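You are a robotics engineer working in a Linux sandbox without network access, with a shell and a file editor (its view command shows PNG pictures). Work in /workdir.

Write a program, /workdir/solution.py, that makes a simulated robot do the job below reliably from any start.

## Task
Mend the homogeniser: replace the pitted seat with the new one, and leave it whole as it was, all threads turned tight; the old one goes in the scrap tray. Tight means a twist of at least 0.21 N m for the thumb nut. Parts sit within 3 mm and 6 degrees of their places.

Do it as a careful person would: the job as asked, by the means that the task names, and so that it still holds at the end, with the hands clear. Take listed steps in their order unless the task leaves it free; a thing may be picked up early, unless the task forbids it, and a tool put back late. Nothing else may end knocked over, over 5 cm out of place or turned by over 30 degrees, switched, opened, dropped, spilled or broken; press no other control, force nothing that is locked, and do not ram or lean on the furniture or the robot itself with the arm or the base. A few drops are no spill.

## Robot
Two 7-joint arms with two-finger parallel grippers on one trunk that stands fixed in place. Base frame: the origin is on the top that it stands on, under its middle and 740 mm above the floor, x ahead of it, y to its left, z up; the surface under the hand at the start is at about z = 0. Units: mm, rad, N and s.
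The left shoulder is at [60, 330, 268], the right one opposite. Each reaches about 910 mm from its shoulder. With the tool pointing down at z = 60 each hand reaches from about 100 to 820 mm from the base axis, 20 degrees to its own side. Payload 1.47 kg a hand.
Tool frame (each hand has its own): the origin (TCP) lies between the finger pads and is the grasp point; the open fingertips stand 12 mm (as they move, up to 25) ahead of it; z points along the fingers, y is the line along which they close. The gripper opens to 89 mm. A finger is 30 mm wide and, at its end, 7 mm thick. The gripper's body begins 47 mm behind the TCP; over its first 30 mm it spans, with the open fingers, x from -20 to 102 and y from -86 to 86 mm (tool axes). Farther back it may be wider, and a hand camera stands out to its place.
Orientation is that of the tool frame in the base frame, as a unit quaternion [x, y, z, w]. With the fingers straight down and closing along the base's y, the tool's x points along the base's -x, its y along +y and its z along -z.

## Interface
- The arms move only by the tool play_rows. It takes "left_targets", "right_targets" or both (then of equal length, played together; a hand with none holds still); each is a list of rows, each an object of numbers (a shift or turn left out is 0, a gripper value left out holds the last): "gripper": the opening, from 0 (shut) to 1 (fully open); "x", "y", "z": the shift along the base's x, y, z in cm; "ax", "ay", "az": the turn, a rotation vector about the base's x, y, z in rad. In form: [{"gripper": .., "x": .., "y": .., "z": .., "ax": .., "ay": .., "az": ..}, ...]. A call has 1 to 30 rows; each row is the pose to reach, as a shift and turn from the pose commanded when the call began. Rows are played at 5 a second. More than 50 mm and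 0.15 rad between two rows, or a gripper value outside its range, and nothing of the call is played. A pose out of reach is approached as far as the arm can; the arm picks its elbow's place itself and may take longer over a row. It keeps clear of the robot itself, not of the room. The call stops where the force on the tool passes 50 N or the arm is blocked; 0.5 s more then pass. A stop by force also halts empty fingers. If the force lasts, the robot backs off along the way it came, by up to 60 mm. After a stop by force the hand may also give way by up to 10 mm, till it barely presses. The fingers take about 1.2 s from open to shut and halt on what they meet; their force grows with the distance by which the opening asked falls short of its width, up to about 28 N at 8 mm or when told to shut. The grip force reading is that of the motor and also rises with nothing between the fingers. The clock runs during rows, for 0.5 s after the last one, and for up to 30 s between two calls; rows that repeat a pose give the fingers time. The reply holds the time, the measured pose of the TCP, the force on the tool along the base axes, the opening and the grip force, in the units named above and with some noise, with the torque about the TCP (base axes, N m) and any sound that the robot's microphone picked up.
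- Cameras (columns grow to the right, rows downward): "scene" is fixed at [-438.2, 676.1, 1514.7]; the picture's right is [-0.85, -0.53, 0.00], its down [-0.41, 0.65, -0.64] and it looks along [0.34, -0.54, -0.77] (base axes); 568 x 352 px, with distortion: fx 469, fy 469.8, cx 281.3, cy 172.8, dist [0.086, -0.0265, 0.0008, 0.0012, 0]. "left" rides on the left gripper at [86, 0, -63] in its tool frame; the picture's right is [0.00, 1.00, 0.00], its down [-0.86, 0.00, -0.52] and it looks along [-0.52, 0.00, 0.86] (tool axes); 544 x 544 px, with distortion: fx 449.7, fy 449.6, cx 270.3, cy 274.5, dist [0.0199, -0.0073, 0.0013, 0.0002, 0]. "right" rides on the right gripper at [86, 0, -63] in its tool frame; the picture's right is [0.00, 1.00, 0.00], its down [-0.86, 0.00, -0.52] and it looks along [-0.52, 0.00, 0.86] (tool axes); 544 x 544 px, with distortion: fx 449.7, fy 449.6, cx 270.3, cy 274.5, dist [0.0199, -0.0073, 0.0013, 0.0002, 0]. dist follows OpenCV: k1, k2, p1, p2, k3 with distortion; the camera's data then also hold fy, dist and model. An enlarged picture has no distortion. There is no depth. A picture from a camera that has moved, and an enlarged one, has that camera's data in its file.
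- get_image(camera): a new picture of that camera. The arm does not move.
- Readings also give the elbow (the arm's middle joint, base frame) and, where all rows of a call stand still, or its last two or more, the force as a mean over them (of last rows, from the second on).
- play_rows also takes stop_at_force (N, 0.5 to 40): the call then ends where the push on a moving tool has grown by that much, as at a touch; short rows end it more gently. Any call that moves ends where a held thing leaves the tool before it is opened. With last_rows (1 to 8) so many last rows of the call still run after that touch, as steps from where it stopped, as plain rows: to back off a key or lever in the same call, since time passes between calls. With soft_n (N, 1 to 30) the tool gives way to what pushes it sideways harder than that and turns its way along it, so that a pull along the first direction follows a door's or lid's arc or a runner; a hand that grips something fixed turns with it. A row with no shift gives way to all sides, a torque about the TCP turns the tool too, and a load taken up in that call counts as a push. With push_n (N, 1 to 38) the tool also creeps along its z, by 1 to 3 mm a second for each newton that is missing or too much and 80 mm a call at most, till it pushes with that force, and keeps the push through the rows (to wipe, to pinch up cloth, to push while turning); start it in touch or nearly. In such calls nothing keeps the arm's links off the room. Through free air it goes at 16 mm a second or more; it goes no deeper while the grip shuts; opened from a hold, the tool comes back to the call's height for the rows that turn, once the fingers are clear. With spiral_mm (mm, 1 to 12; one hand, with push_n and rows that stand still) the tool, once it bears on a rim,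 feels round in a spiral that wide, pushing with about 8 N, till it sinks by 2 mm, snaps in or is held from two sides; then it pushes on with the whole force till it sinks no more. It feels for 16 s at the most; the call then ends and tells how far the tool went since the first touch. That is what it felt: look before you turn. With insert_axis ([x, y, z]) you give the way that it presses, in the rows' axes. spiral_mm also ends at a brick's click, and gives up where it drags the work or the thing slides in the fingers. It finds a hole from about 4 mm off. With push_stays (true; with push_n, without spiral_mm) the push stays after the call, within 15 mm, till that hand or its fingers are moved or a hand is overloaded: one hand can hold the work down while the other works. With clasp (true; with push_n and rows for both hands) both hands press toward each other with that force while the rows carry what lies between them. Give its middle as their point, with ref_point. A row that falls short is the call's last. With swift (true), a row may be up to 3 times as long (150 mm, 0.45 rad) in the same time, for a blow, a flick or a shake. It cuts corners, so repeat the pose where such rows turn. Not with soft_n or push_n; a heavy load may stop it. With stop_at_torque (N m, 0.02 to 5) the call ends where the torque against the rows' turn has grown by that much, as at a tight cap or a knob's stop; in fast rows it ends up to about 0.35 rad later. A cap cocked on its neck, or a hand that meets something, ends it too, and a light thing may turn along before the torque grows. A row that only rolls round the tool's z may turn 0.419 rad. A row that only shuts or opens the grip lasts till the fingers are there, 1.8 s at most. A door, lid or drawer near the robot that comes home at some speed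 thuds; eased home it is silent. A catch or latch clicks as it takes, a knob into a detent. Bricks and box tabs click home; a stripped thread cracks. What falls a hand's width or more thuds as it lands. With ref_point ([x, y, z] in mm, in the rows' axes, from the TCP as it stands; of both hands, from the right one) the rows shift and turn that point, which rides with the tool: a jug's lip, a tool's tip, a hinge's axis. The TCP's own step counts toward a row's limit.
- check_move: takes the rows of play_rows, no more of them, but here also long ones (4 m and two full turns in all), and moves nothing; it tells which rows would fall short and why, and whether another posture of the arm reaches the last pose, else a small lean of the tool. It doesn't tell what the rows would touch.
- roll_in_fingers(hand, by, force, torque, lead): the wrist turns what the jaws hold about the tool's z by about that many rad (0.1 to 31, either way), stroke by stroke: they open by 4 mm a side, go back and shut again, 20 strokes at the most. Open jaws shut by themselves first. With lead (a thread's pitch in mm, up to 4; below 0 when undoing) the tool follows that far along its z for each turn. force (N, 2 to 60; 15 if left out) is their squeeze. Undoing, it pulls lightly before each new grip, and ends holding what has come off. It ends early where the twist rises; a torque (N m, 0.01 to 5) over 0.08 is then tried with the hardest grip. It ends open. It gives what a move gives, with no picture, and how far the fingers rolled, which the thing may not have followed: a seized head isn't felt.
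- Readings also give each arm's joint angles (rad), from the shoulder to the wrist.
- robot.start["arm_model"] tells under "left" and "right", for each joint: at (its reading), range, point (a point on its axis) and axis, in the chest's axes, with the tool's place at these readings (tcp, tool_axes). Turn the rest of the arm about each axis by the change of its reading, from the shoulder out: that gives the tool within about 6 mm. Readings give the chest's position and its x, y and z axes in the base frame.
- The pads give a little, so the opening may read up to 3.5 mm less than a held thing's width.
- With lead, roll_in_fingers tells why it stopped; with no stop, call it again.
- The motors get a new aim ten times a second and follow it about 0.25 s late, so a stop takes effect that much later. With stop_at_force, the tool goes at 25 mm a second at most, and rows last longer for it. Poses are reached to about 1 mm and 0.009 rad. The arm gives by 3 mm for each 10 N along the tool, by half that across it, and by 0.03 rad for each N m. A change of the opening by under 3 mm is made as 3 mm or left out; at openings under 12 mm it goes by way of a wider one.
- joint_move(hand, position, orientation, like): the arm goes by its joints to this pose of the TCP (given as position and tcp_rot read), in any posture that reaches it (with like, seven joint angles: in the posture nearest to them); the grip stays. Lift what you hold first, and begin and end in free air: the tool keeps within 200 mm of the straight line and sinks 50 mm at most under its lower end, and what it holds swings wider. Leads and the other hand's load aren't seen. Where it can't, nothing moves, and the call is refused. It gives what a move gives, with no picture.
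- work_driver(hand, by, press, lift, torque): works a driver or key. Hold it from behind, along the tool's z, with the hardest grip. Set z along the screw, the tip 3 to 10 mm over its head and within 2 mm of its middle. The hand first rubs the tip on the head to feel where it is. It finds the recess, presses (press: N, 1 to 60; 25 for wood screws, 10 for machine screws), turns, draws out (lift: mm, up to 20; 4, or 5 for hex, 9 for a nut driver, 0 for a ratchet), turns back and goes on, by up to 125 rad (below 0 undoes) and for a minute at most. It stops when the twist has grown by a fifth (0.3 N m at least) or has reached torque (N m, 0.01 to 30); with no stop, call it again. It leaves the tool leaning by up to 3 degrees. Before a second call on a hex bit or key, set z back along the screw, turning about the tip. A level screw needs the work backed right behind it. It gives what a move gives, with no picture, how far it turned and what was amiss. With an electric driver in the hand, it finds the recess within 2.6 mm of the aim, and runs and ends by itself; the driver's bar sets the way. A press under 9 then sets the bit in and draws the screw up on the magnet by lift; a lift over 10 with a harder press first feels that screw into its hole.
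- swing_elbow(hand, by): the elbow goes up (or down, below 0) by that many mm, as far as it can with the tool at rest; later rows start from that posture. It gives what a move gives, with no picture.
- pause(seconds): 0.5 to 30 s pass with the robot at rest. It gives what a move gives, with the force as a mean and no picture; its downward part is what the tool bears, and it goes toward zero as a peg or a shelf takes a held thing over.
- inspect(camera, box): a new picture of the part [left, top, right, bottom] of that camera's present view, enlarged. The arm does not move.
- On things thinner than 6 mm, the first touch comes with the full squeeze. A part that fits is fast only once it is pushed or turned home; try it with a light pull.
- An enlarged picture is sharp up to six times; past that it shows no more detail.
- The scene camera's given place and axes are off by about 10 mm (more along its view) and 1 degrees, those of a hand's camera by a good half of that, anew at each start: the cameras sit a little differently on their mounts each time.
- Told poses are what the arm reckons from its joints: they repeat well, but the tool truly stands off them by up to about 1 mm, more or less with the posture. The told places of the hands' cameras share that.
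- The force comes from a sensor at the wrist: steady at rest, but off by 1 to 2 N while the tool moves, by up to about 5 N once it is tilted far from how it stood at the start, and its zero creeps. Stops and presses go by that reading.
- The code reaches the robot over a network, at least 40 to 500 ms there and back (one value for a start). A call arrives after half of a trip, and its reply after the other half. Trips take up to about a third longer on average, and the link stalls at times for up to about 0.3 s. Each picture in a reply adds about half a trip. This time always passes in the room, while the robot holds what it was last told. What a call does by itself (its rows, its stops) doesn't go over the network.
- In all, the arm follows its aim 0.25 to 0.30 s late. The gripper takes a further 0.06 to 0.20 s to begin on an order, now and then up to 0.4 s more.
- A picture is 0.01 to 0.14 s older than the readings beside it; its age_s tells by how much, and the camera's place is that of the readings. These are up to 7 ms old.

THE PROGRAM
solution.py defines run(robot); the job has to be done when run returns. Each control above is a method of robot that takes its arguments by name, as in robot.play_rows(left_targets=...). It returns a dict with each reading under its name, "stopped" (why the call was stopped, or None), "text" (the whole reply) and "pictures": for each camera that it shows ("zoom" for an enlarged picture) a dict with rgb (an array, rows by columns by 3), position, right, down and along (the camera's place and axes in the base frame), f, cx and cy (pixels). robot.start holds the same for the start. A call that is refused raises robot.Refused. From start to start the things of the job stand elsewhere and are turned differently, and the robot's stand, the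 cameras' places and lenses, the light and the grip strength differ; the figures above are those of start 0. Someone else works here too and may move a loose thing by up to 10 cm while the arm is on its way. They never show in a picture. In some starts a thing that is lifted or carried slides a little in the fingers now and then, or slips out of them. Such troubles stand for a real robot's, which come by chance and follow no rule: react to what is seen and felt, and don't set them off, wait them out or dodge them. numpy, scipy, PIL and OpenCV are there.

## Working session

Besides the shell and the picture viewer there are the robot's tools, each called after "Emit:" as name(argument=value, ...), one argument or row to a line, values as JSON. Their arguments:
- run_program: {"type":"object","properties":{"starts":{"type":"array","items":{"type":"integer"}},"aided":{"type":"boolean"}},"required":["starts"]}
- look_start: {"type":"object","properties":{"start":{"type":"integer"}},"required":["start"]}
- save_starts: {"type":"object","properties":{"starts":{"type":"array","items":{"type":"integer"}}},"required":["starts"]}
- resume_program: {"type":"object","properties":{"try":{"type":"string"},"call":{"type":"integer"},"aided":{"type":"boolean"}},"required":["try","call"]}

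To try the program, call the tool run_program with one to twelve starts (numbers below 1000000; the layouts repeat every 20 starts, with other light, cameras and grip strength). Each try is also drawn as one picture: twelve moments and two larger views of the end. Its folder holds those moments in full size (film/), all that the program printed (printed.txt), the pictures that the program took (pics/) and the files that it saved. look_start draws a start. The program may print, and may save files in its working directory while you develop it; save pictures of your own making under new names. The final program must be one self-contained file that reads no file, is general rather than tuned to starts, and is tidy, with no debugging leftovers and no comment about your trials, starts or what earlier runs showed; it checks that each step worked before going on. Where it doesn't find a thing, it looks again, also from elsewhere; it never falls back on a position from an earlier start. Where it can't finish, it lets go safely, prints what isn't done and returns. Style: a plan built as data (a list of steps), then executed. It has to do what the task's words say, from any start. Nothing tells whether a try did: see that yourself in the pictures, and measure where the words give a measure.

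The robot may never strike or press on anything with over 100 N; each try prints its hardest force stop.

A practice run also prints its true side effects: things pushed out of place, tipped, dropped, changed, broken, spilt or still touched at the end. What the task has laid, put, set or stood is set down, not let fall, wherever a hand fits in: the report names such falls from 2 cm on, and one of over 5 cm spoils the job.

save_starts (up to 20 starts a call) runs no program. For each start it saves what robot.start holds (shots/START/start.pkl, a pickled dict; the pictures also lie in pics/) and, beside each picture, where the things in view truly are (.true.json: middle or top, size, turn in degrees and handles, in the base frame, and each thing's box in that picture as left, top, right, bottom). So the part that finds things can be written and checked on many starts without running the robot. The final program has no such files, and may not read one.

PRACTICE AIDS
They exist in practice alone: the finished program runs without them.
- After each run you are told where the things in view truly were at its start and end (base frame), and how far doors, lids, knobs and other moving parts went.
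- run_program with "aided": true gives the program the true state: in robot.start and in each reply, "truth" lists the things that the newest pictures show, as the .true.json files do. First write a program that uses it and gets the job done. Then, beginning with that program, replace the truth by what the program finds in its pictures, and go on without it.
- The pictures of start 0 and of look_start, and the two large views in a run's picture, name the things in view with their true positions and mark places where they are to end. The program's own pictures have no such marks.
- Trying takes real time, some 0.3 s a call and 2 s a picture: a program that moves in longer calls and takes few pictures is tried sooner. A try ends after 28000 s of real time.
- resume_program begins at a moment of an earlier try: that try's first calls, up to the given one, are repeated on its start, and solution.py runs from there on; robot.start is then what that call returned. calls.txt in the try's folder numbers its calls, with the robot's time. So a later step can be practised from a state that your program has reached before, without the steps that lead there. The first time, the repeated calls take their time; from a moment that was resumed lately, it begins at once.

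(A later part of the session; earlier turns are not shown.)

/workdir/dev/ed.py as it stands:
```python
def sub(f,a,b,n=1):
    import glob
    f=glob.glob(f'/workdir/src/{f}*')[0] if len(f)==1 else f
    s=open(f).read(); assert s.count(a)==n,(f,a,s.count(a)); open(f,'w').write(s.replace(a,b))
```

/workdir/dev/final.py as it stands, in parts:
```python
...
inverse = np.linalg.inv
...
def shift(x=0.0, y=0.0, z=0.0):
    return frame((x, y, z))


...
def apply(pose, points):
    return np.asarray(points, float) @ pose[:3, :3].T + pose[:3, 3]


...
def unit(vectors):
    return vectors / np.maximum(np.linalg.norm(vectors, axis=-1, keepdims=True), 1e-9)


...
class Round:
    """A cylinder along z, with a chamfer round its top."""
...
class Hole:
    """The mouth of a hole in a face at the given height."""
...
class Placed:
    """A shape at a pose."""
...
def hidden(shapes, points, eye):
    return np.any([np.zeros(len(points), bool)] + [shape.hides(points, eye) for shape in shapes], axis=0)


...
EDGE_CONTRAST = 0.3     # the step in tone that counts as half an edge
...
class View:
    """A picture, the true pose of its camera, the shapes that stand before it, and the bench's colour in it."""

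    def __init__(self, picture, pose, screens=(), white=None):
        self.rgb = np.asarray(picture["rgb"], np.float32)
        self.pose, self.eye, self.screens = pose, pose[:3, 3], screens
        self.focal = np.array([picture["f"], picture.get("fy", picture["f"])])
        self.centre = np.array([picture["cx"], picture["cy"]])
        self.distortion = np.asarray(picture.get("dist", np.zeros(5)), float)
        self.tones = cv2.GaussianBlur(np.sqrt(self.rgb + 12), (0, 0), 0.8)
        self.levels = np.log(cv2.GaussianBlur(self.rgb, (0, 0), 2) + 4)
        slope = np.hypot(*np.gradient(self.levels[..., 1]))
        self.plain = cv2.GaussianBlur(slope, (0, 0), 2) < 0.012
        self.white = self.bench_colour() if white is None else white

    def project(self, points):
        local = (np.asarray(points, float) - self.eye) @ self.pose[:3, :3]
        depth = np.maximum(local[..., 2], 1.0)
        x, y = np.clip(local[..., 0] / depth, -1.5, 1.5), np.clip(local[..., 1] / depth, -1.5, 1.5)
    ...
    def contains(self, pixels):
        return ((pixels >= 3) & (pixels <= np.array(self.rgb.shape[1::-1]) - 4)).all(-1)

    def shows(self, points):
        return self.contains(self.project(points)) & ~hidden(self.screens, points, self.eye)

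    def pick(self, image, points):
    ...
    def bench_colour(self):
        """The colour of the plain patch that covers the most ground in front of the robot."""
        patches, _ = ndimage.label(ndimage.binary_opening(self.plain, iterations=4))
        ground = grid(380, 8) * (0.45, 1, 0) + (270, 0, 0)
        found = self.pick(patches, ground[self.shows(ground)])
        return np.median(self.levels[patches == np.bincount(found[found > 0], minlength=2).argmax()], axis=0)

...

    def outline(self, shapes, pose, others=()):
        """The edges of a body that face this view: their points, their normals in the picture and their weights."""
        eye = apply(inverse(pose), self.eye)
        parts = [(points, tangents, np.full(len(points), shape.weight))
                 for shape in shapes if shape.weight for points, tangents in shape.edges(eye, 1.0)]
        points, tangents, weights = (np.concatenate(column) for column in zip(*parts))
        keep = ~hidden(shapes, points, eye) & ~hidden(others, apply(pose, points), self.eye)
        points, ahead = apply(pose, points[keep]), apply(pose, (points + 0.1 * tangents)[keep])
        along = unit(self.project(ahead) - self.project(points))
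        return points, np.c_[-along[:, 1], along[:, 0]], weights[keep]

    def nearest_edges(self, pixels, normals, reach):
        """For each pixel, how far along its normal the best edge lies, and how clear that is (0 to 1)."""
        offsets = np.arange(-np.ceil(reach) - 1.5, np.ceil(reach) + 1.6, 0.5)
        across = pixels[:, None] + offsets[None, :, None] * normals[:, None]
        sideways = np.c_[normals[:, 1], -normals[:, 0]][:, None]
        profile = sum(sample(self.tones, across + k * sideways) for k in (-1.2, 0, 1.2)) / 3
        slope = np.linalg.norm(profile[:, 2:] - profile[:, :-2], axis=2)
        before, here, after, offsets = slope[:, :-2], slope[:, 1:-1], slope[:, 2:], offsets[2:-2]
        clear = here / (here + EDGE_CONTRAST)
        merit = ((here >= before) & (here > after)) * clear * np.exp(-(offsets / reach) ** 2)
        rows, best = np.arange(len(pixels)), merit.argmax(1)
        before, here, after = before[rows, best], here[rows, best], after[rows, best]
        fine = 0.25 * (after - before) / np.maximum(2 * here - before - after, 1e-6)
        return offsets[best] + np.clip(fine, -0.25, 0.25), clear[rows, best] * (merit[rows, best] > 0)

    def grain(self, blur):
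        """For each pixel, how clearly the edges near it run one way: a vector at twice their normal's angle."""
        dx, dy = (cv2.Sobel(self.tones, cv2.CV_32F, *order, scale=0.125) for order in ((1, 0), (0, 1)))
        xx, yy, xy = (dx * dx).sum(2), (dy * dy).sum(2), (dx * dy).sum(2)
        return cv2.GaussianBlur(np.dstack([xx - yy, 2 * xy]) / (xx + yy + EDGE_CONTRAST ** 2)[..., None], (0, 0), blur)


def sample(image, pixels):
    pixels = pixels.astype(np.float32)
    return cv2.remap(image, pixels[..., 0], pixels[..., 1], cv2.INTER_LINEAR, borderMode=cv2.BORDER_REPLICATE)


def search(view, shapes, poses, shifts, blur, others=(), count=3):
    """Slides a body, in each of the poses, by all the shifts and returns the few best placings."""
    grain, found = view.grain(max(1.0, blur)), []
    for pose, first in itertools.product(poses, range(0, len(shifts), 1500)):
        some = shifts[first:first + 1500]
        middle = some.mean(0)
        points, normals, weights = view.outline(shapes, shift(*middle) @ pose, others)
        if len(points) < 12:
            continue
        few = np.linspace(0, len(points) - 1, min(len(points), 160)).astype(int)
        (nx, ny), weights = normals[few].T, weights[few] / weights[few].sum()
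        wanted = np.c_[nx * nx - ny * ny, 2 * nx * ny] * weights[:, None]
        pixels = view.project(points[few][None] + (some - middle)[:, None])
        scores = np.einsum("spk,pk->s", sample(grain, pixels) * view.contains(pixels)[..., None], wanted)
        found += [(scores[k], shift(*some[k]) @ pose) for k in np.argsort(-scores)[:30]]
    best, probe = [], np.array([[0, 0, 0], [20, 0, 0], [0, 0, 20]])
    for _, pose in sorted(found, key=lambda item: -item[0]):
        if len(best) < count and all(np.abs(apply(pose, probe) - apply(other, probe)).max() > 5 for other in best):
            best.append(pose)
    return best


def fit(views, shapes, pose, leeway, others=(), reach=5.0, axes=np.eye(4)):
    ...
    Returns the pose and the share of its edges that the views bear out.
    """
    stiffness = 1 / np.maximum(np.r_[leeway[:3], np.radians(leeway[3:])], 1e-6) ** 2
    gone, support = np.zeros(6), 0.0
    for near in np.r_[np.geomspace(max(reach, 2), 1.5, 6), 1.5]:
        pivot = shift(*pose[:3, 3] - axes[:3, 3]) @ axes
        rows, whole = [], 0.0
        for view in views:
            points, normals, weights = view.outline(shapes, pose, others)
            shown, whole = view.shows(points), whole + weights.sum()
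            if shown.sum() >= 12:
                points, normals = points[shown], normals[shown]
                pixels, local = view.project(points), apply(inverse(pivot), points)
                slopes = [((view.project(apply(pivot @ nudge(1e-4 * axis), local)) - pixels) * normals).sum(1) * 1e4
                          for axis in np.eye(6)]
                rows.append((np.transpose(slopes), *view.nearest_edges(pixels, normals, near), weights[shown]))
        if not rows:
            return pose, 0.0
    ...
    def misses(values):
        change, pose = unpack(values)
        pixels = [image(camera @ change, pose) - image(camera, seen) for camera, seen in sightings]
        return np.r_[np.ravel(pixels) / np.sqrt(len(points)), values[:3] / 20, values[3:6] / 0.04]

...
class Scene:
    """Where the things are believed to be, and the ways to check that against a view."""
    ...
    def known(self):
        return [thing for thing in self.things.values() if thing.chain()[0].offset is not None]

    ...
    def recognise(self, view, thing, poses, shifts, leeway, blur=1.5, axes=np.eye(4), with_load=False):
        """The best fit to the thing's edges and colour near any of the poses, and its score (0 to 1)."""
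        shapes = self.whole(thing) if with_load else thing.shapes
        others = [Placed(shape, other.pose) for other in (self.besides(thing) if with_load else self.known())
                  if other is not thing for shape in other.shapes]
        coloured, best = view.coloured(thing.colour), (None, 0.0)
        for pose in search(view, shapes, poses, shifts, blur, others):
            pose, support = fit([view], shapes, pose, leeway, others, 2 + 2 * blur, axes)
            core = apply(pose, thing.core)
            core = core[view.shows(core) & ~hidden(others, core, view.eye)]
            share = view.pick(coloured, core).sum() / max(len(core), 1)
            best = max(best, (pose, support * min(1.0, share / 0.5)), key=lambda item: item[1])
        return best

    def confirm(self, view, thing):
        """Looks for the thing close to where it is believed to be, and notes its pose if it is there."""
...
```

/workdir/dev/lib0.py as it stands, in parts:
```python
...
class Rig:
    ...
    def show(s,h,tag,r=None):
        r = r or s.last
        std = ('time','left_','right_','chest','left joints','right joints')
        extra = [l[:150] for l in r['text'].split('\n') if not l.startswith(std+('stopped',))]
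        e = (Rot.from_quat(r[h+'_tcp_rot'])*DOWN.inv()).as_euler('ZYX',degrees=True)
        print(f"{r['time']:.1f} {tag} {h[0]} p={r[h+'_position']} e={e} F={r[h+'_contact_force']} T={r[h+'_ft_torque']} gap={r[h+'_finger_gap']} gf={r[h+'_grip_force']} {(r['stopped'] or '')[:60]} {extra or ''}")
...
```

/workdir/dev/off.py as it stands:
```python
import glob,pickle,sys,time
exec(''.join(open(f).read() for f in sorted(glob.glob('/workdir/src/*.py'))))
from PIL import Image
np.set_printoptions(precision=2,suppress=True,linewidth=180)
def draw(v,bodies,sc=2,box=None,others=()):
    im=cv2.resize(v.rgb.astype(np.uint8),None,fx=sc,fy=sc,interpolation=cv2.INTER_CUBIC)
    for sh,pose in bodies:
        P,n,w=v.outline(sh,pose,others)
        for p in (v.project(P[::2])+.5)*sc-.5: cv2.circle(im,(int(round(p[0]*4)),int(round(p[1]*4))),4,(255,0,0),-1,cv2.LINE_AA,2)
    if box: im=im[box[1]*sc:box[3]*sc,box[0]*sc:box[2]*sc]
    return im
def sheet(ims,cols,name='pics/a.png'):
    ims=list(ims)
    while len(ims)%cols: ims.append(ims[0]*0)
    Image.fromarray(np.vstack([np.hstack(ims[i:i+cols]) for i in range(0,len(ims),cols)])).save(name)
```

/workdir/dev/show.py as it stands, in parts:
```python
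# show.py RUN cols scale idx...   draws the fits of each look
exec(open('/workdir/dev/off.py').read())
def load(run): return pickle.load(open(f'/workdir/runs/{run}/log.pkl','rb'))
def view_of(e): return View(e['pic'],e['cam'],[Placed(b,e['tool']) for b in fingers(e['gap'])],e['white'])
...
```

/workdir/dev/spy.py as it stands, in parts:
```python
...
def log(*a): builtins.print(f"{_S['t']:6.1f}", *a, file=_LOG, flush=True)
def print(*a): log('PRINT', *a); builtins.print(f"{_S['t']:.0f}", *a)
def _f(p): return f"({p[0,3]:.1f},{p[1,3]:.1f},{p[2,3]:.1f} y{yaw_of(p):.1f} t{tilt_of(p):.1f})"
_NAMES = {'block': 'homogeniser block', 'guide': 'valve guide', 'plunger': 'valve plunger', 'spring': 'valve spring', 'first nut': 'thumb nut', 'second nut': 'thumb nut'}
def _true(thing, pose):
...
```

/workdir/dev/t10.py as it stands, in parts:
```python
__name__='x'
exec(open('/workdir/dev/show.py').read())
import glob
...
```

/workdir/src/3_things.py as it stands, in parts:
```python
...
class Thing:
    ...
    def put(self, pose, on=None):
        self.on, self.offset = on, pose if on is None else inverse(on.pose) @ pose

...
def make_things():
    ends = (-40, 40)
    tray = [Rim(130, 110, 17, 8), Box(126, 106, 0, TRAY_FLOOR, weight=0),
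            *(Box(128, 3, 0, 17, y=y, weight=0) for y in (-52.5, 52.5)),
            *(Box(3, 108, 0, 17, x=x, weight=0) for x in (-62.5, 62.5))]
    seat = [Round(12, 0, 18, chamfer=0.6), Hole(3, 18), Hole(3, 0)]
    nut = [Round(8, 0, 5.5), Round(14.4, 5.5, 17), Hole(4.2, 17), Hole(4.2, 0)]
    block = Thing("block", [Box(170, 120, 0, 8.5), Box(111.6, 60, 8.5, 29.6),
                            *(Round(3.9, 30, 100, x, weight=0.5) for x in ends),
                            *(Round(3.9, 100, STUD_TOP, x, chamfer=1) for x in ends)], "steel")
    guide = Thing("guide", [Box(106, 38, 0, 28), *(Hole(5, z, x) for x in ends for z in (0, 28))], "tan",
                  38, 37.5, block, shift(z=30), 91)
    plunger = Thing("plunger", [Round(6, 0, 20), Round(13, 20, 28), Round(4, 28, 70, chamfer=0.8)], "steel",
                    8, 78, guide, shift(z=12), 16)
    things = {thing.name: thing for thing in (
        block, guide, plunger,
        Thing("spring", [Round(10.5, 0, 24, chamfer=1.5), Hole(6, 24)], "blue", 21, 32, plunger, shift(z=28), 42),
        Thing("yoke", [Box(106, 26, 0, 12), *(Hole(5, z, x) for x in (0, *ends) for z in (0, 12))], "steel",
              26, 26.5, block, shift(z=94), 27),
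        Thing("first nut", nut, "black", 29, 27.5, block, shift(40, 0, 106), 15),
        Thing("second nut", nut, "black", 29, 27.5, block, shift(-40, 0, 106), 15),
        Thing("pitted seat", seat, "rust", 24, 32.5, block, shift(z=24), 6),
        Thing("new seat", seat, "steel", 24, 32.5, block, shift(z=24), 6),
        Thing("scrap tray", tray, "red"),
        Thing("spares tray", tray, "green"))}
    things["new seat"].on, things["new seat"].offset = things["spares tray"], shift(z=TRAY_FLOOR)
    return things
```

View /workdir/pics/a.png

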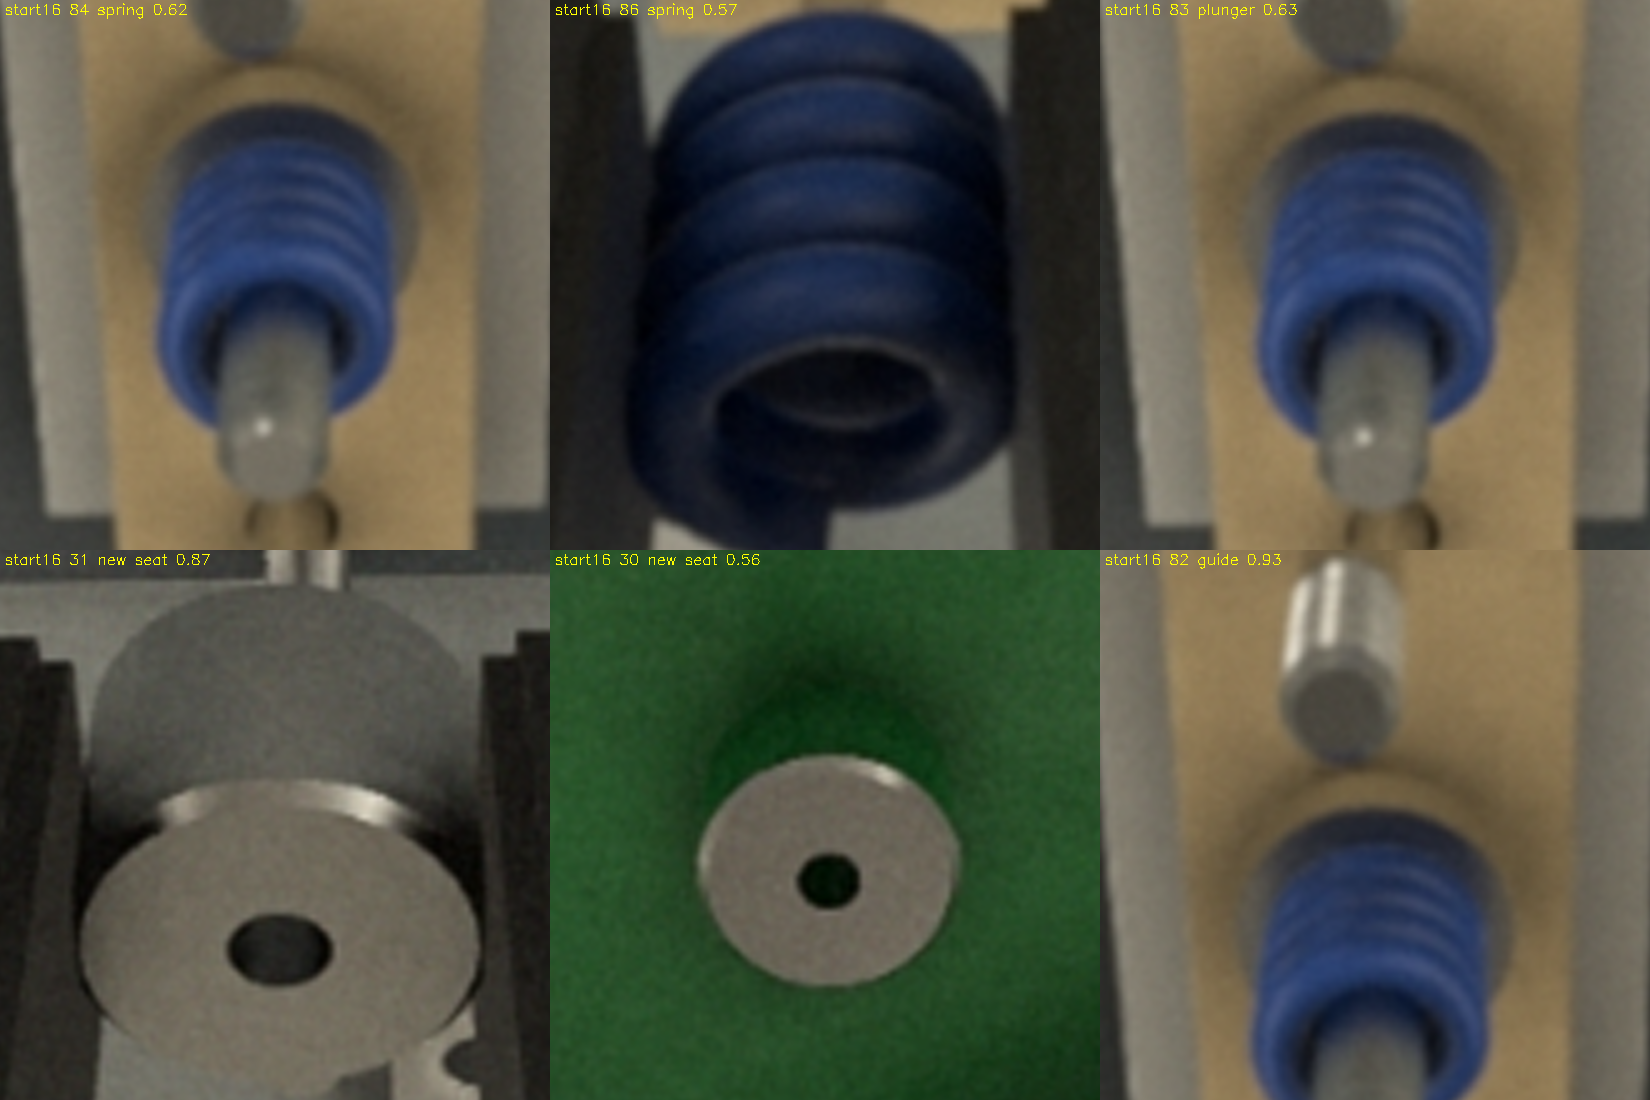

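```bash
cd /workdir && cat > dev/t11.py <<'E'
# held / standing bias of each model, against truth (relative to the block's or a constant offset)
__name__='x'
exec(open('/workdir/dev/show.py').read())
import glob
NAMES = {'block': 'homogeniser block', 'guide': 'valve guide', 'plunger': 'valve plunger', 'spring': 'valve spring', 'first nut': 'thumb nut', 'second nut': 'thumb nut','pitted seat':'scrap'}
class FakeHand(Hand):
    def __init__(s,pose): s.pose=pose
def scene_of(e):
    S=Scene(); H=FakeHand(e['tool'])
    for t in S.things.values(): t.on=None; t.offset=None
    for n,(on,p) in e['belief'].items(): S.things[n].put(p)
    for n,(on,p) in e['belief'].items():
        if on: S.things[n].offset=inverse(H.pose if on=='HAND' else e['belief'][on][1])@p
    for n,(on,p) in e['belief'].items():
        if on: S.things[n].on=H if on=='HAND' else S.things[on]
    for t in S.things.values():
        if t.name not in e['belief']: t.on,t.offset=None,None
    return S
def true_of(e,thing,pose):
    L=e['truth'].get(NAMES.get(thing.name,thing.name))
    c=apply(pose,thing.middle); t=min(L,key=lambda t:np.linalg.norm(c-t['centre'])); return c-t['centre'],t
if len(sys.argv)>1 and sys.argv[1]=='bias':
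  R={}
  for run in sorted(glob.glob(sys.argv[2])):
    L=load(run[5:])
    for i,e in enumerate(L):
        if e['tag'].startswith(('survey','calib')): continue
        S=scene_of(e); v=view_of(e)
        for n in dict.fromkeys(n for n,p,s in e['fits']):
            if n not in e['belief'] or (len(sys.argv)>3 and n not in sys.argv[3:]+['block','guide']): continue
            th=S.things[n]; sc=[]
            old=S.recognise
            def rec(*a,**k): o=old(*a,**k); sc.append(o); return o
            S.recognise=rec; S.confirm(v,th); del S.recognise
            p,s=sc[0]
            if p is None: continue
            err,t=true_of(e,th,p)
            if np.linalg.norm(err)>9: continue
            k=(n.replace('first ','').replace('second ',''),'held' if isinstance(th.on,Hand) else 'fitted' if th.fitted else 'loose')
            R.setdefault(k,[]).append((s,*(err@e['tool'][:3,:3]*(1,1,-1))))
  for k in sorted(R):
    a=np.array(R[k]); print(f'{k[0]:12}{k[1]:7}',len(a),'score',np.percentile(a[:,0],[0,10,50]),'err',a[:,1:].mean(0),'sd',a[:,1:].std(0))
E
time python3 dev/t11.py bias 'runs/01[34]_*'
```

```text
Traceback (most recent call last):
  File "/workdir/dev/t11.py", line 37, in <module>
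    err,t=true_of(e,th,p)
          ~~~~~~~^^^^^^^^
  File "/workdir/dev/t11.py", line 21, in true_of
    c=apply(pose,thing.middle); t=min(L,key=lambda t:np.linalg.norm(c-t['centre'])); return c-t['centre'],t
                                  ~~~^^^^^^^^^^^^^^^^^^^^^^^^^^^^^^^^^^^^^^^^^^^^^^
  File "/workdir/dev/t11.py", line 21, in <lambda>
    c=apply(pose,thing.middle); t=min(L,key=lambda t:np.linalg.norm(c-t['centre'])); return c-t['centre'],t
                                                                      ~^^^^^^^^^^
KeyError: 'centre'

real	0m16.871s
user	0m16.226s
sys	0m0.399s
```

```bash
cd /workdir && python3 - <<'E'
import pickle
L=pickle.load(open('runs/014_start16/log.pkl','rb'))
print(L[10]['truth']['scrap'], L[10]['truth']['new seat'])
print(set(k for e in L for k in e['truth']))
print([e['truth'].get('pitted seat') for e in L[24:30]])
E
sed -i "s/,'pitted seat':'scrap'}/}/" dev/t11.py; time python3 dev/t11.py bias 'runs/01[34]_*'
```

```text
[{'name': 'scrap', 'top': [391.0, -604.0, 4.0], 'size': [124.0, 104.0], 'yaw': -67.0}] [{'name': 'new seat', 'centre': [344.0, 163.0, 13.0], 'size': [24.0, 24.0, 18.0], 'yaw': -89.0, 'tilt': 0, 'foot_top_z': [4.0, 22.0]}]
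{'scrap tray', 'yoke', 'valve guide', 'valve spring', 'pitted seat', 'scrap', 'valve plunger', 'homogeniser block', 'spares tray', 'wipes pack', 'thumb nut', 'leaflet', 'glove pack', 'new seat'}
[None, [{'name': 'pitted seat', 'centre': [234.0, -141.0, 33.0], 'size': [24.0, 24.0, 18.0], 'yaw': -119.0, 'tilt': 0, 'foot_top_z': [24.0, 42.0]}], [{'name': 'pitted seat', 'centre': [234.0, -141.0, 33.0], 'size': [24.0, 24.0, 18.0], 'yaw': -119.0, 'tilt': 0, 'foot_top_z': [24.0, 42.0]}], [{'name': 'pitted seat', 'centre': [234.0, -141.0, 33.0], 'size': [24.0, 24.0, 18.0], 'yaw': -119.0, 'tilt': 0, 'foot_top_z': [24.0, 42.0]}], [{'name': 'pitted seat', 'centre': [391.0, -605.0, 43.0], 'size': [24.0, 24.0, 18.0], 'yaw': 143.0, 'tilt': 0, 'foot_top_z': [34.0, 52.0]}], [{'name': 'pitted seat', 'centre': [395.0, -608.0, 13.0], 'size': [24.0, 24.0, 18.0], 'yaw': 143.0, 'tilt': 0, 'foot_top_z': [4.0, 22.0]}]]
block       loose   98 score [0.57 0.81 0.86] err [-1.18  0.26 -0.52] sd [1.11 1.23 0.03]
guide       fitted  21 score [0.87 0.91 0.96] err [-1.5   1.35 -2.24] sd [1.85 0.85 2.4 ]
guide       held    10 score [0.75 0.75 0.78] err [-0.77  0.63 -0.62] sd [0.31 0.92 0.35]
guide       loose   5 score [0.67 0.68 0.71] err [-0.4  0.5  0. ] sd [0.14 1.29 0.  ]
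new seat    fitted  1 score [0.81 0.81 0.81] err [-2.25 -0.17 -1.13] sd [0. 0. 0.]
new seat    held    42 score [0.85 0.87 0.88] err [-4.14 -0.53 -2.51] sd [0.46 0.28 0.4 ]
new seat    loose   13 score [0.41 0.42 0.47] err [ 0.74 -0.31 -0.09] sd [0.79 0.37 0.15]
nut         fitted  12 score [0.6  0.6  0.68] err [-0.83  0.26  0.12] sd [0.91 0.77 0.6 ]
nut         held    12 score [0.76 0.77 0.8 ] err [-1.26  0.59 -0.61] sd [0.7  0.52 0.38]
nut         loose   11 score [0.57 0.73 0.79] err [-0.35  0.76 -0.5 ] sd [0.84 0.69 0.01]
pitted seat fitted  3 score [0.56 0.58 0.69] err [0.07 0.15 0.09] sd [0.29 1.14 0.4 ]
pitted seat held    3 score [0.95 0.95 0.95] err [-2.58 -0.47 -2.44] sd [0.46 0.35 0.29]
pitted seat loose   3 score [0.74 0.74 0.75] err [-0.25 -0.17  0.  ] sd [0.01 0.56 0.  ]
plunger     fitted  8 score [0.51 0.53 0.61] err [-0.33  1.04 -0.41] sd [0.11 0.13 0.76]
scrap tray  loose   33 score [0.59 0.78 0.88] err [ 0.91  0.78 -0.64] sd [1.6  2.21 0.47]
spares tray loose   10 score [0.66 0.77 1.  ] err [ 0.79  0.03 -0.5 ] sd [0.28 0.62 0.  ]
spring      fitted  2 score [0.62 0.62 0.63] err [-0.44  1.01 -2.31] sd [0.01 0.01 0.03]
yoke        fitted  7 score [0.79 0.82 0.87] err [-1.64  0.45 -2.14] sd [1.34 1.06 2.06]
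yoke        held    6 score [0.66 0.67 0.76] err [-1.64  0.63 -1.75] sd [1.21 1.17 2.27]
yoke        loose   5 score [0.56 0.62 0.71] err [-0.18  0.73 -0.  ] sd [0.44 1.28 0.  ]
real	1m10.146s
user	1m9.127s
sys	0m0.402s
```

```bash
cd /workdir && grep -h "see \(yoke\|guide\)" runs/01[34]_*/log.txt | cut -c1-130 | awk '{print}' | head -70
```

```text
 388.5     see yoke 0.82 (235.4,-141.7,93.5 y60.9 t0.2) err [ 0.5 -0.7 -0.5] true yaw -119.0 tilt 0 
 401.9     see yoke 0.86 (300.9,18.4,29.9 y61.0 t0.1) err [ 0.9 -1.6 -0.1] true yaw -119.0 tilt 0 HELD
 409.5     see yoke 0.53 (302.4,20.1,0.0 y60.9 t0.0) err [ 1.4 -0.9  0. ] true yaw -119.0 tilt 0 
 412.6     see guide 0.96 (235.4,-142.0,29.3 y61.0 t0.1) err [ 1.4 -1.  -0.7] true yaw -119.0 tilt 0 
 430.8     see guide 0.82 (200.0,38.4,29.9 y61.0 t0.2) err [ 1.  -1.6 -1.1] true yaw -119.0 tilt 0 HELD
 438.6     see guide 0.69 (202.5,40.8,-0.0 y61.2 t0.0) err [ 1.5 -1.2 -0. ] true yaw -119.0 tilt 0 
 431.3     see yoke 0.85 (121.5,-22.9,87.3 y-90.8 t0.3) err [-2.5  4.1 -6.7] true yaw -91.0 tilt 0 
 446.8     see yoke 0.66 (278.3,19.9,30.6 y-90.6 t0.5) err [-1.7  3.8 -6.4] true yaw -91.0 tilt 0 HELD
 454.0     see yoke 0.60 (281.1,16.1,-0.0 y-91.6 t0.0) err [-1.9  1.1 -0. ] true yaw -92.0 tilt 0 
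 457.9     see guide 0.98 (121.7,-23.0,23.1 y-91.0 t0.4) err [-2.3  4.9 -6.9] true yaw -92.0 tilt 0 
 473.0     see guide 0.98 (121.6,-23.8,24.0 y-90.9 t0.3) err [-2.3  4.2 -6. ] true yaw -92.0 tilt 0 
 488.2     see guide 0.99 (121.7,-23.2,23.7 y-90.9 t0.4) err [-2.3  4.6 -6.3] true yaw -92.0 tilt 0 
 503.2     see guide 0.99 (121.5,-22.9,23.4 y-90.9 t0.4) err [-2.5  5.  -6.6] true yaw -92.0 tilt 0 
 518.4     see guide 0.99 (121.4,-23.2,23.6 y-90.9 t0.5) err [-2.5  4.6 -6.4] true yaw -92.0 tilt 0 
 410.2     see yoke 0.92 (362.0,216.8,92.8 y-64.9 t0.5) err [ 1.   0.8 -1.2] true yaw -65.0 tilt 0 
 424.7     see yoke 0.74 (240.2,140.2,30.6 y-64.9 t0.4) err [ 0.2  1.2 -1.4] true yaw -65.0 tilt 0 HELD
 432.4     see yoke 0.77 (241.9,138.2,-0.0 y-64.9 t0.0) err [ 0.9  0.2 -0. ] true yaw -65.0 tilt 0 
 435.3     see guide 0.98 (361.9,216.0,29.7 y-64.9 t0.4) err [ 1.  -0.  -0.3] true yaw -65.0 tilt 0 
 454.3     see guide 0.91 (340.7,21.0,29.9 y-64.7 t0.3) err [ 0.7  0.9 -0.1] true yaw -65.0 tilt 0 HELD
 462.0     see guide 0.88 (341.2,18.8,-0.0 y-64.5 t0.0) err [ 1.2  0.8 -0. ] true yaw -65.0 tilt 0 
 389.9     see yoke 0.79 (235.0,-141.8,92.6 y60.3 t0.3) err [-0.  -0.8 -1.4] true yaw -119.0 tilt 0 
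 403.4     see yoke 0.66 (300.3,19.1,30.7 y60.7 t0.6) err [ 1.3 -0.9 -0.3] true yaw -119.0 tilt 0 HELD
 410.9     see yoke 0.70 (301.8,21.0,0.0 y60.6 t0.0) err [ 1.8 -1.   0. ] true yaw -119.0 tilt 0 
 414.1     see guide 0.98 (235.1,-142.3,29.2 y60.6 t0.2) err [ 1.1 -1.2 -0.8] true yaw -119.0 tilt 0 
 431.8     see guide 0.79 (200.5,39.0,30.4 y60.5 t0.1) err [ 0.5 -1.  -0.6] true yaw -119.0 tilt 0 HELD
 439.4     see guide 0.71 (201.8,40.8,-0.0 y60.5 t0.0) err [ 0.8 -1.2 -0. ] true yaw -119.0 tilt 0 
 763.5     see guide 0.67 (202.0,41.0,-0.0 y60.5 t0.0) err [ 1. -1. -0.] true yaw -119.0 tilt 0 
 777.4     see guide 0.75 (235.2,-141.4,127.1 y60.9 t0.0) err [ 0.2 -1.4 -0.9] true yaw -119.0 tilt 0 HELD
 778.9     see guide 0.75 (235.9,-142.0,128.2 y60.9 t0.2) err [ 0.9 -0.9 -0.8] true yaw -119.0 tilt 0 HELD
 780.5     see guide 0.75 (234.5,-141.7,127.8 y60.4 t0.2) err [ 0.5 -0.7 -0.2] true yaw -119.0 tilt 0 HELD
 785.6     see guide 0.77 (235.9,-142.1,129.1 y60.4 t0.5) err [ 0.8 -1.2 -0.9] true yaw -119.0 tilt 1 HELD
 787.1     see guide 0.77 (235.4,-142.4,127.4 y61.0 t0.0) err [ 0.4 -1.4 -0.6] true yaw -119.0 tilt 0 HELD
 788.6     see guide 0.78 (235.2,-141.2,127.9 y60.4 t0.0) err [ 0.2 -1.2 -0.1] true yaw -119.0 tilt 0 HELD
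 800.2     see guide 0.93 (235.7,-142.1,29.1 y60.5 t0.3) err [ 0.7 -1.  -0.9] true yaw -119.0 tilt 0 
 802.2     see guide 0.94 (235.7,-142.0,29.4 y60.5 t0.1) err [ 0.7 -0.9 -0.6] true yaw -119.0 tilt 0 
 804.3     see guide 0.96 (235.7,-142.0,29.4 y60.5 t0.2) err [ 0.7 -0.9 -0.6] true yaw -119.0 tilt 0 
 806.0     see guide 0.96 (235.7,-142.0,29.4 y60.5 t0.1) err [ 0.7 -0.9 -0.6] true yaw -119.0 tilt 0 
 831.3     see guide 0.93 (235.9,-142.2,29.3 y60.5 t0.4) err [ 0.8 -1.1 -0.7] true yaw -119.0 tilt 0 
 858.6     see guide 0.90 (235.8,-141.7,29.1 y60.5 t0.1) err [ 0.7 -0.7 -0.9] true yaw -119.0 tilt 0 
 886.0     see guide 0.94 (235.9,-142.1,29.2 y60.5 t0.1) err [ 0.9 -1.  -0.8] true yaw -119.0 tilt 0 
 913.3     see guide 0.96 (235.7,-141.9,29.1 y60.5 t0.2) err [ 0.7 -0.9 -0.9] true yaw -119.0 tilt 0 
 940.5     see guide 0.93 (236.1,-141.9,29.2 y60.4 t0.2) err [ 1.1 -0.9 -0.8] true yaw -119.0 tilt 0 
 418.0     see yoke 0.89 (124.7,-29.4,92.6 y-91.8 t0.2) err [ 0.7 -2.4 -1.4] true yaw -92.0 tilt 0 
 443.1     see yoke 0.88 (124.3,-29.8,92.7 y-91.9 t0.4) err [ 0.3 -2.8 -1.3] true yaw -92.0 tilt 0 
 462.1     see yoke 0.79 (131.1,130.7,274.5 y-92.3 t0.4) err [ 0.1 -2.2 -0.5] true yaw -92.0 tilt 0 HELD
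 471.1     see guide 1.00 (124.0,-29.8,28.7 y-91.9 t0.2) err [-0.  -2.8 -1.3] true yaw -92.0 tilt 0 
 484.6     see guide 0.00   
 484.6     see guide 0.00   
 491.9     see guide 0.02 (127.8,14.8,-0.0 y-125.6 t0.0) err [  3.8  41.8 -30. ] true yaw -92.0 tilt 0 
 495.4     see guide 0.52 (135.2,-51.7,-0.0 y-92.0 t0.0) err [ 11.2 -24.7 -30. ] true yaw -92.0 tilt 0 
 501.9     see guide 0.70 (134.5,-52.1,-0.0 y-91.8 t0.0) err [ 10.5 -25.1 -30. ] true yaw -92.0 tilt 0 
 488.7     see yoke 0.83 (255.9,-240.8,92.8 y-92.8 t0.3) err [-0.1 -0.8 -1.2] true yaw -92.0 tilt 0 
 504.2     see yoke 0.77 (259.0,-60.7,29.8 y-93.3 t0.2) err [-1.  -1.7 -1.2] true yaw -93.0 tilt 1 HELD
 513.3     see yoke 0.89 (260.2,-60.3,-0.0 y-93.0 t0.0) err [-0.8 -0.3 -0. ] true yaw -92.0 tilt 0 
 517.2     see guide 1.00 (256.0,-240.8,28.7 y-93.5 t0.1) err [ 0.  -0.8 -1.3] true yaw -93.0 tilt 0 
 537.0     see guide 0.93 (158.7,-80.2,30.1 y-93.7 t0.2) err [-1.3 -1.2 -0.9] true yaw -93.0 tilt 0 HELD
 546.1     see guide 0.84 (160.4,-79.5,-0.0 y-93.7 t0.0) err [-0.6 -0.5 -0. ] true yaw -93.0 tilt 0 
```

```bash
cd /workdir && python3 - <<'E'
exec(open('dev/ed.py').read())
sub('2','''    def outline(self, shapes, pose, others=()):''','''    def outline(self, shapes, pose):''')
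sub('2','''        keep = ~hidden(shapes, points, eye) & ~hidden(others, apply(pose, points), self.eye)
''','''        keep = ~hidden(shapes, points, eye)
''')
sub('2','''    def shows(self, points):
        return self.contains(self.project(points)) & ~hidden(self.screens, points, self.eye)
''','''    def shows(self, points, others=()):
        return self.contains(self.project(points)) & ~hidden([*self.screens, *others], points, self.eye)
''')
sub('2','''        self.white = self.bench_colour() if white is None else white
''','''        self.white = self.bench_colour() if white is None else white
        dx, dy = (cv2.Sobel(self.tones, cv2.CV_32F, *order, scale=0.125) for order in ((1, 0), (0, 1)))
        xx, yy, xy = (dx * dx).sum(2), (dy * dy).sum(2), (dx * dy).sum(2)
        self.grain = np.dstack([xx - yy, 2 * xy]) / (xx + yy + EDGE_CONTRAST ** 2)[..., None]
''')
sub('2','''    """A picture, the true pose of its camera, the shapes that stand before it, and the bench's colour in it."""
''','''    """A picture, the true pose of its camera, the shapes that stand before it, and the bench's colour in it.

    Its grain tells for each pixel how clearly an edge runs there, by a vector at twice its normal's angle.
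    """
''')
sub('2','''
    def grain(self, blur):
        """For each pixel, how clearly the edges near it run one way: a vector at twice their normal's angle."""
        dx, dy = (cv2.Sobel(self.tones, cv2.CV_32F, *order, scale=0.125) for order in ((1, 0), (0, 1)))
        xx, yy, xy = (dx * dx).sum(2), (dy * dy).sum(2), (dx * dy).sum(2)
        return cv2.GaussianBlur(np.dstack([xx - yy, 2 * xy]) / (xx + yy + EDGE_CONTRAST ** 2)[..., None], (0, 0), blur)

''','''

def doubled(normals):
    x, y = normals.T
    return np.c_[x * x - y * y, 2 * x * y]

''')
sub('2','''        return offsets[best] + np.clip(fine, -0.25, 0.25), clear[rows, best] * (merit[rows, best] > 0)
''','''        misses = offsets[best] + np.clip(fine, -0.25, 0.25)
        grain = unit(sample(self.grain, (pixels + misses[:, None] * normals)[None])[0])
        aligned = np.clip(((grain * doubled(normals)).sum(1) - 0.4) / 0.4, 0, 1)
        return misses, clear[rows, best] * (merit[rows, best] > 0) * aligned
''')
sub('2','''    grain, found = view.grain(max(1.0, blur)), []
''','''    grain, found = cv2.GaussianBlur(view.grain, (0, 0), blur), []
''')
sub('2','''        points, normals, weights = view.outline(shapes, shift(*middle) @ pose, others)
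        if len(points) < 12:
            continue
        few = np.linspace(0, len(points) - 1, min(len(points), 160)).astype(int)
        (nx, ny), weights = normals[few].T, weights[few] / weights[few].sum()
        wanted = np.c_[nx * nx - ny * ny, 2 * nx * ny] * weights[:, None]
''','''        points, normals, weights = view.outline(shapes, shift(*middle) @ pose)
        open_to_view = np.flatnonzero(~hidden(others, points, view.eye))
        if len(open_to_view) < 12:
            continue
        few = open_to_view[np.linspace(0, len(open_to_view) - 1, min(len(open_to_view), 160)).astype(int)]
        wanted = doubled(normals[few]) * weights[few, None] / weights[few].sum()
''')
sub('2','''view.outline(shapes, pose, others)
            shown, whole = view.shows(points), whole + weights.sum()''','''view.outline(shapes, pose)
            shown, whole = view.shows(points, others), whole + weights.sum()''')
sub('4','core[view.shows(core) & ~hidden(others, core, view.eye)]','core[view.shows(core, others)]')
sub('3','seat = [Round(12, 0, 18, chamfer=0.6), Hole(3, 18), Hole(3, 0)]','seat = [Round(12, 0, 17, weight=0.4), Hole(12, 17, weight=0.3), Hole(11, 18, weight=0.3), Hole(3, 18), Hole(3, 0)]')
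sub('3','[Round(10.5, 0, 24, chamfer=1.5), Hole(6, 24)]','[Round(10.6, 2, 22), Hole(6, 22)]')
sub('dev/off.py','v.outline(sh,pose,others)','v.outline(sh,pose)')
E
time python3 dev/t11.py bias 'runs/014_*'
```

```text
block       loose   86 score [0.72 0.78 0.81] err [-1.01  0.01 -0.53] sd [0.82 1.02 0.03]
guide       fitted  15 score [0.78 0.87 0.89] err [-0.54  0.97 -0.9 ] sd [0.66 0.69 0.44]
guide       held    9 score [0.72 0.73 0.75] err [-0.77  0.52 -0.62] sd [0.32 0.9  0.39]
guide       loose   4 score [0.65 0.66 0.76] err [-0.4   0.15  0.  ] sd [0.16 1.21 0.  ]
new seat    fitted  1 score [0.83 0.83 0.83] err [-2.19 -0.14 -2.21] sd [0. 0. 0.]
new seat    held    42 score [0.7  0.71 0.74] err [-2.83 -0.41 -1.12] sd [0.45 0.29 0.44]
new seat    loose   13 score [0.6  0.61 0.68] err [ 0.66 -0.16 -0.13] sd [0.72 0.29 0.21]
nut         fitted  8 score [0.51 0.52 0.65] err [-0.65  0.04  0.14] sd [0.93 0.79 0.58]
nut         held    9 score [0.67 0.68 0.75] err [-1.23  0.57 -0.6 ] sd [0.76 0.49 0.39]
nut         loose   7 score [0.73 0.74 0.78] err [-0.12  0.36 -0.5 ] sd [0.82 0.44 0.  ]
pitted seat fitted  3 score [0.6  0.62 0.71] err [ 0.08  0.12 -0.33] sd [0.26 1.16 0.38]
pitted seat held    3 score [0.8  0.82 0.88] err [-1.28 -0.45 -0.93] sd [0.59 0.44 0.33]
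pitted seat loose   3 score [0.71 0.73 0.78] err [-0.01 -0.08  0.  ] sd [0.07 0.57 0.  ]
plunger     fitted  8 score [0.41 0.44 0.5 ] err [-0.33  1.02  0.29] sd [0.13 0.14 0.24]
scrap tray  loose   11 score [0.78 0.78 0.82] err [ 0.24  0.45 -0.5 ] sd [0.83 0.88 0.  ]
spares tray loose   10 score [0.65 0.76 1.  ] err [ 0.79  0.03 -0.5 ] sd [0.28 0.62 0.  ]
spring      fitted  2 score [0.46 0.46 0.48] err [-0.52  0.97 -0.08] sd [0.01 0.01 0.05]
spring      held    1 score [0.59 0.59 0.59] err [0.74 1.28 1.71] sd [0. 0. 0.]
yoke        fitted  5 score [0.73 0.75 0.79] err [-1.34  0.05 -1.25] sd [1.   0.7  0.08]
yoke        held    4 score [0.65 0.68 0.74] err [-1.26  0.04 -0.85] sd [0.8  0.98 0.46]
yoke        loose   3 score [0.68 0.69 0.76] err [-0.03  0.13 -0.  ] sd [0.21 1.35 0.  ]
real	0m54.964s
user	0m54.756s
sys	0m0.146s
```

```bash
cd /workdir && cat >> dev/t11.py <<'E'
def diag(run,i,n,half=60,sc=4):
    e=load(run)[i]; S=scene_of(e); v=view_of(e); th=S.things[n]; got=[]
    old=S.recognise
    def rec(*a,**k): o=old(*a,**k); got.append(o); return o
    S.recognise=rec; S.confirm(v,th); p,s=got[0]
    others=[Placed(sh,o.pose) for o in S.known() if o is not th for sh in o.shapes]
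    P,N,W=v.outline(th.shapes,p); k=v.shows(P,others); px=v.project(P[k]); m,c=v.nearest_edges(px,N[k],1.5); b=np.minimum(c/.5,1)*(abs(m)<1)
    im=cv2.resize(v.rgb.astype(np.uint8),None,fx=sc,fy=sc,interpolation=cv2.INTER_CUBIC); im=(255*(im/255)**0.6).astype(np.uint8)
    for q,bb in zip((px+.5)*sc-.5,b): cv2.circle(im,(int(q[0]*4),int(q[1]*4)),5,(int(255*(1-bb)),int(255*bb),0),-1,cv2.LINE_AA,2)
    c=np.clip(v.project(apply(p,th.middle)),half,544-half).astype(int); im=im[(c[1]-half)*sc:(c[1]+half)*sc,(c[0]-half)*sc:(c[0]+half)*sc].copy()
    cv2.putText(im,f"{run[4:]} {i} {n} {s:.2f} vis {W[k].sum()/W.sum():.2f}",(4,14),0,0.5,(255,255,0),1); return im
E
grep -h -B2 "see .* nut" runs/014_start16/log.txt runs/014_start9/log.txt| grep "look\|nut" | cut -c1-60 | tr -s ' ' | tr '\n' '|'; cat > dev/t12.py <<'E'
import sys; A=sys.argv[1:]; sys.argv=sys.argv[:1]
exec(open('dev/t11.py').read())
ims=[]
for a in A:
    r,i,n=a.split(':'); ims.append(diag(r,int(i),n))
sheet(ims,3)
E
python3 dev/t12.py "014_start16:14:first nut" "014_start16:17:second nut" "014_start9:14:first nut" "014_start9:17:second nut" 014_start16:84:plunger 014_start16:84:spring
```

```text
 117.3 look 14| 117.3 see first nut 0.61 (254.8,-106.9,104.9 y60.6 t0.0| 242.4 look 15| 242.4 see first nut 0.79 (321.2,-240.4,29.0 y72.7 t0.9)| 250.0 look 16| 250.0 see first nut 0.73 (322.7,-238.7,-0.0 y72.8 t0.0)| 252.6 look 17| 252.6 see second nut 0.84 (215.5,-176.5,105.4 y60.6 t0.| 377.5 look 18| 377.5 see second nut 0.86 (279.9,-300.3,31.1 y-6.9 t2.0| 385.1 look 19| 385.1 see second nut 0.76 (282.2,-301.3,-0.0 y-7.0 t0.0| 131.8 look 14| 131.8 see first nut 0.74 (253.4,-280.2,105.8 y-93.4 t0.| 295.6 look 15| 295.6 see first nut 0.84 (299.1,-399.6,28.2 y-5.4 t2.2)| 307.8 look 16| 307.8 see first nut 0.80 (300.1,-400.4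,-0.0 y-5.4 t0.0)| 314.3 look 17| 314.3 see second nut 0.61 (258.5,-200.2,106.6 y-93.5 t0| 467.9 look 18| 467.9 see second nut 0.76 (379.8,-399.5,28.1 y-86.8 t0.| 476.9 look 19| 476.9 see second nut 0.80 (379.5,-401.2,-0.0 y-86.7 t0.|
```

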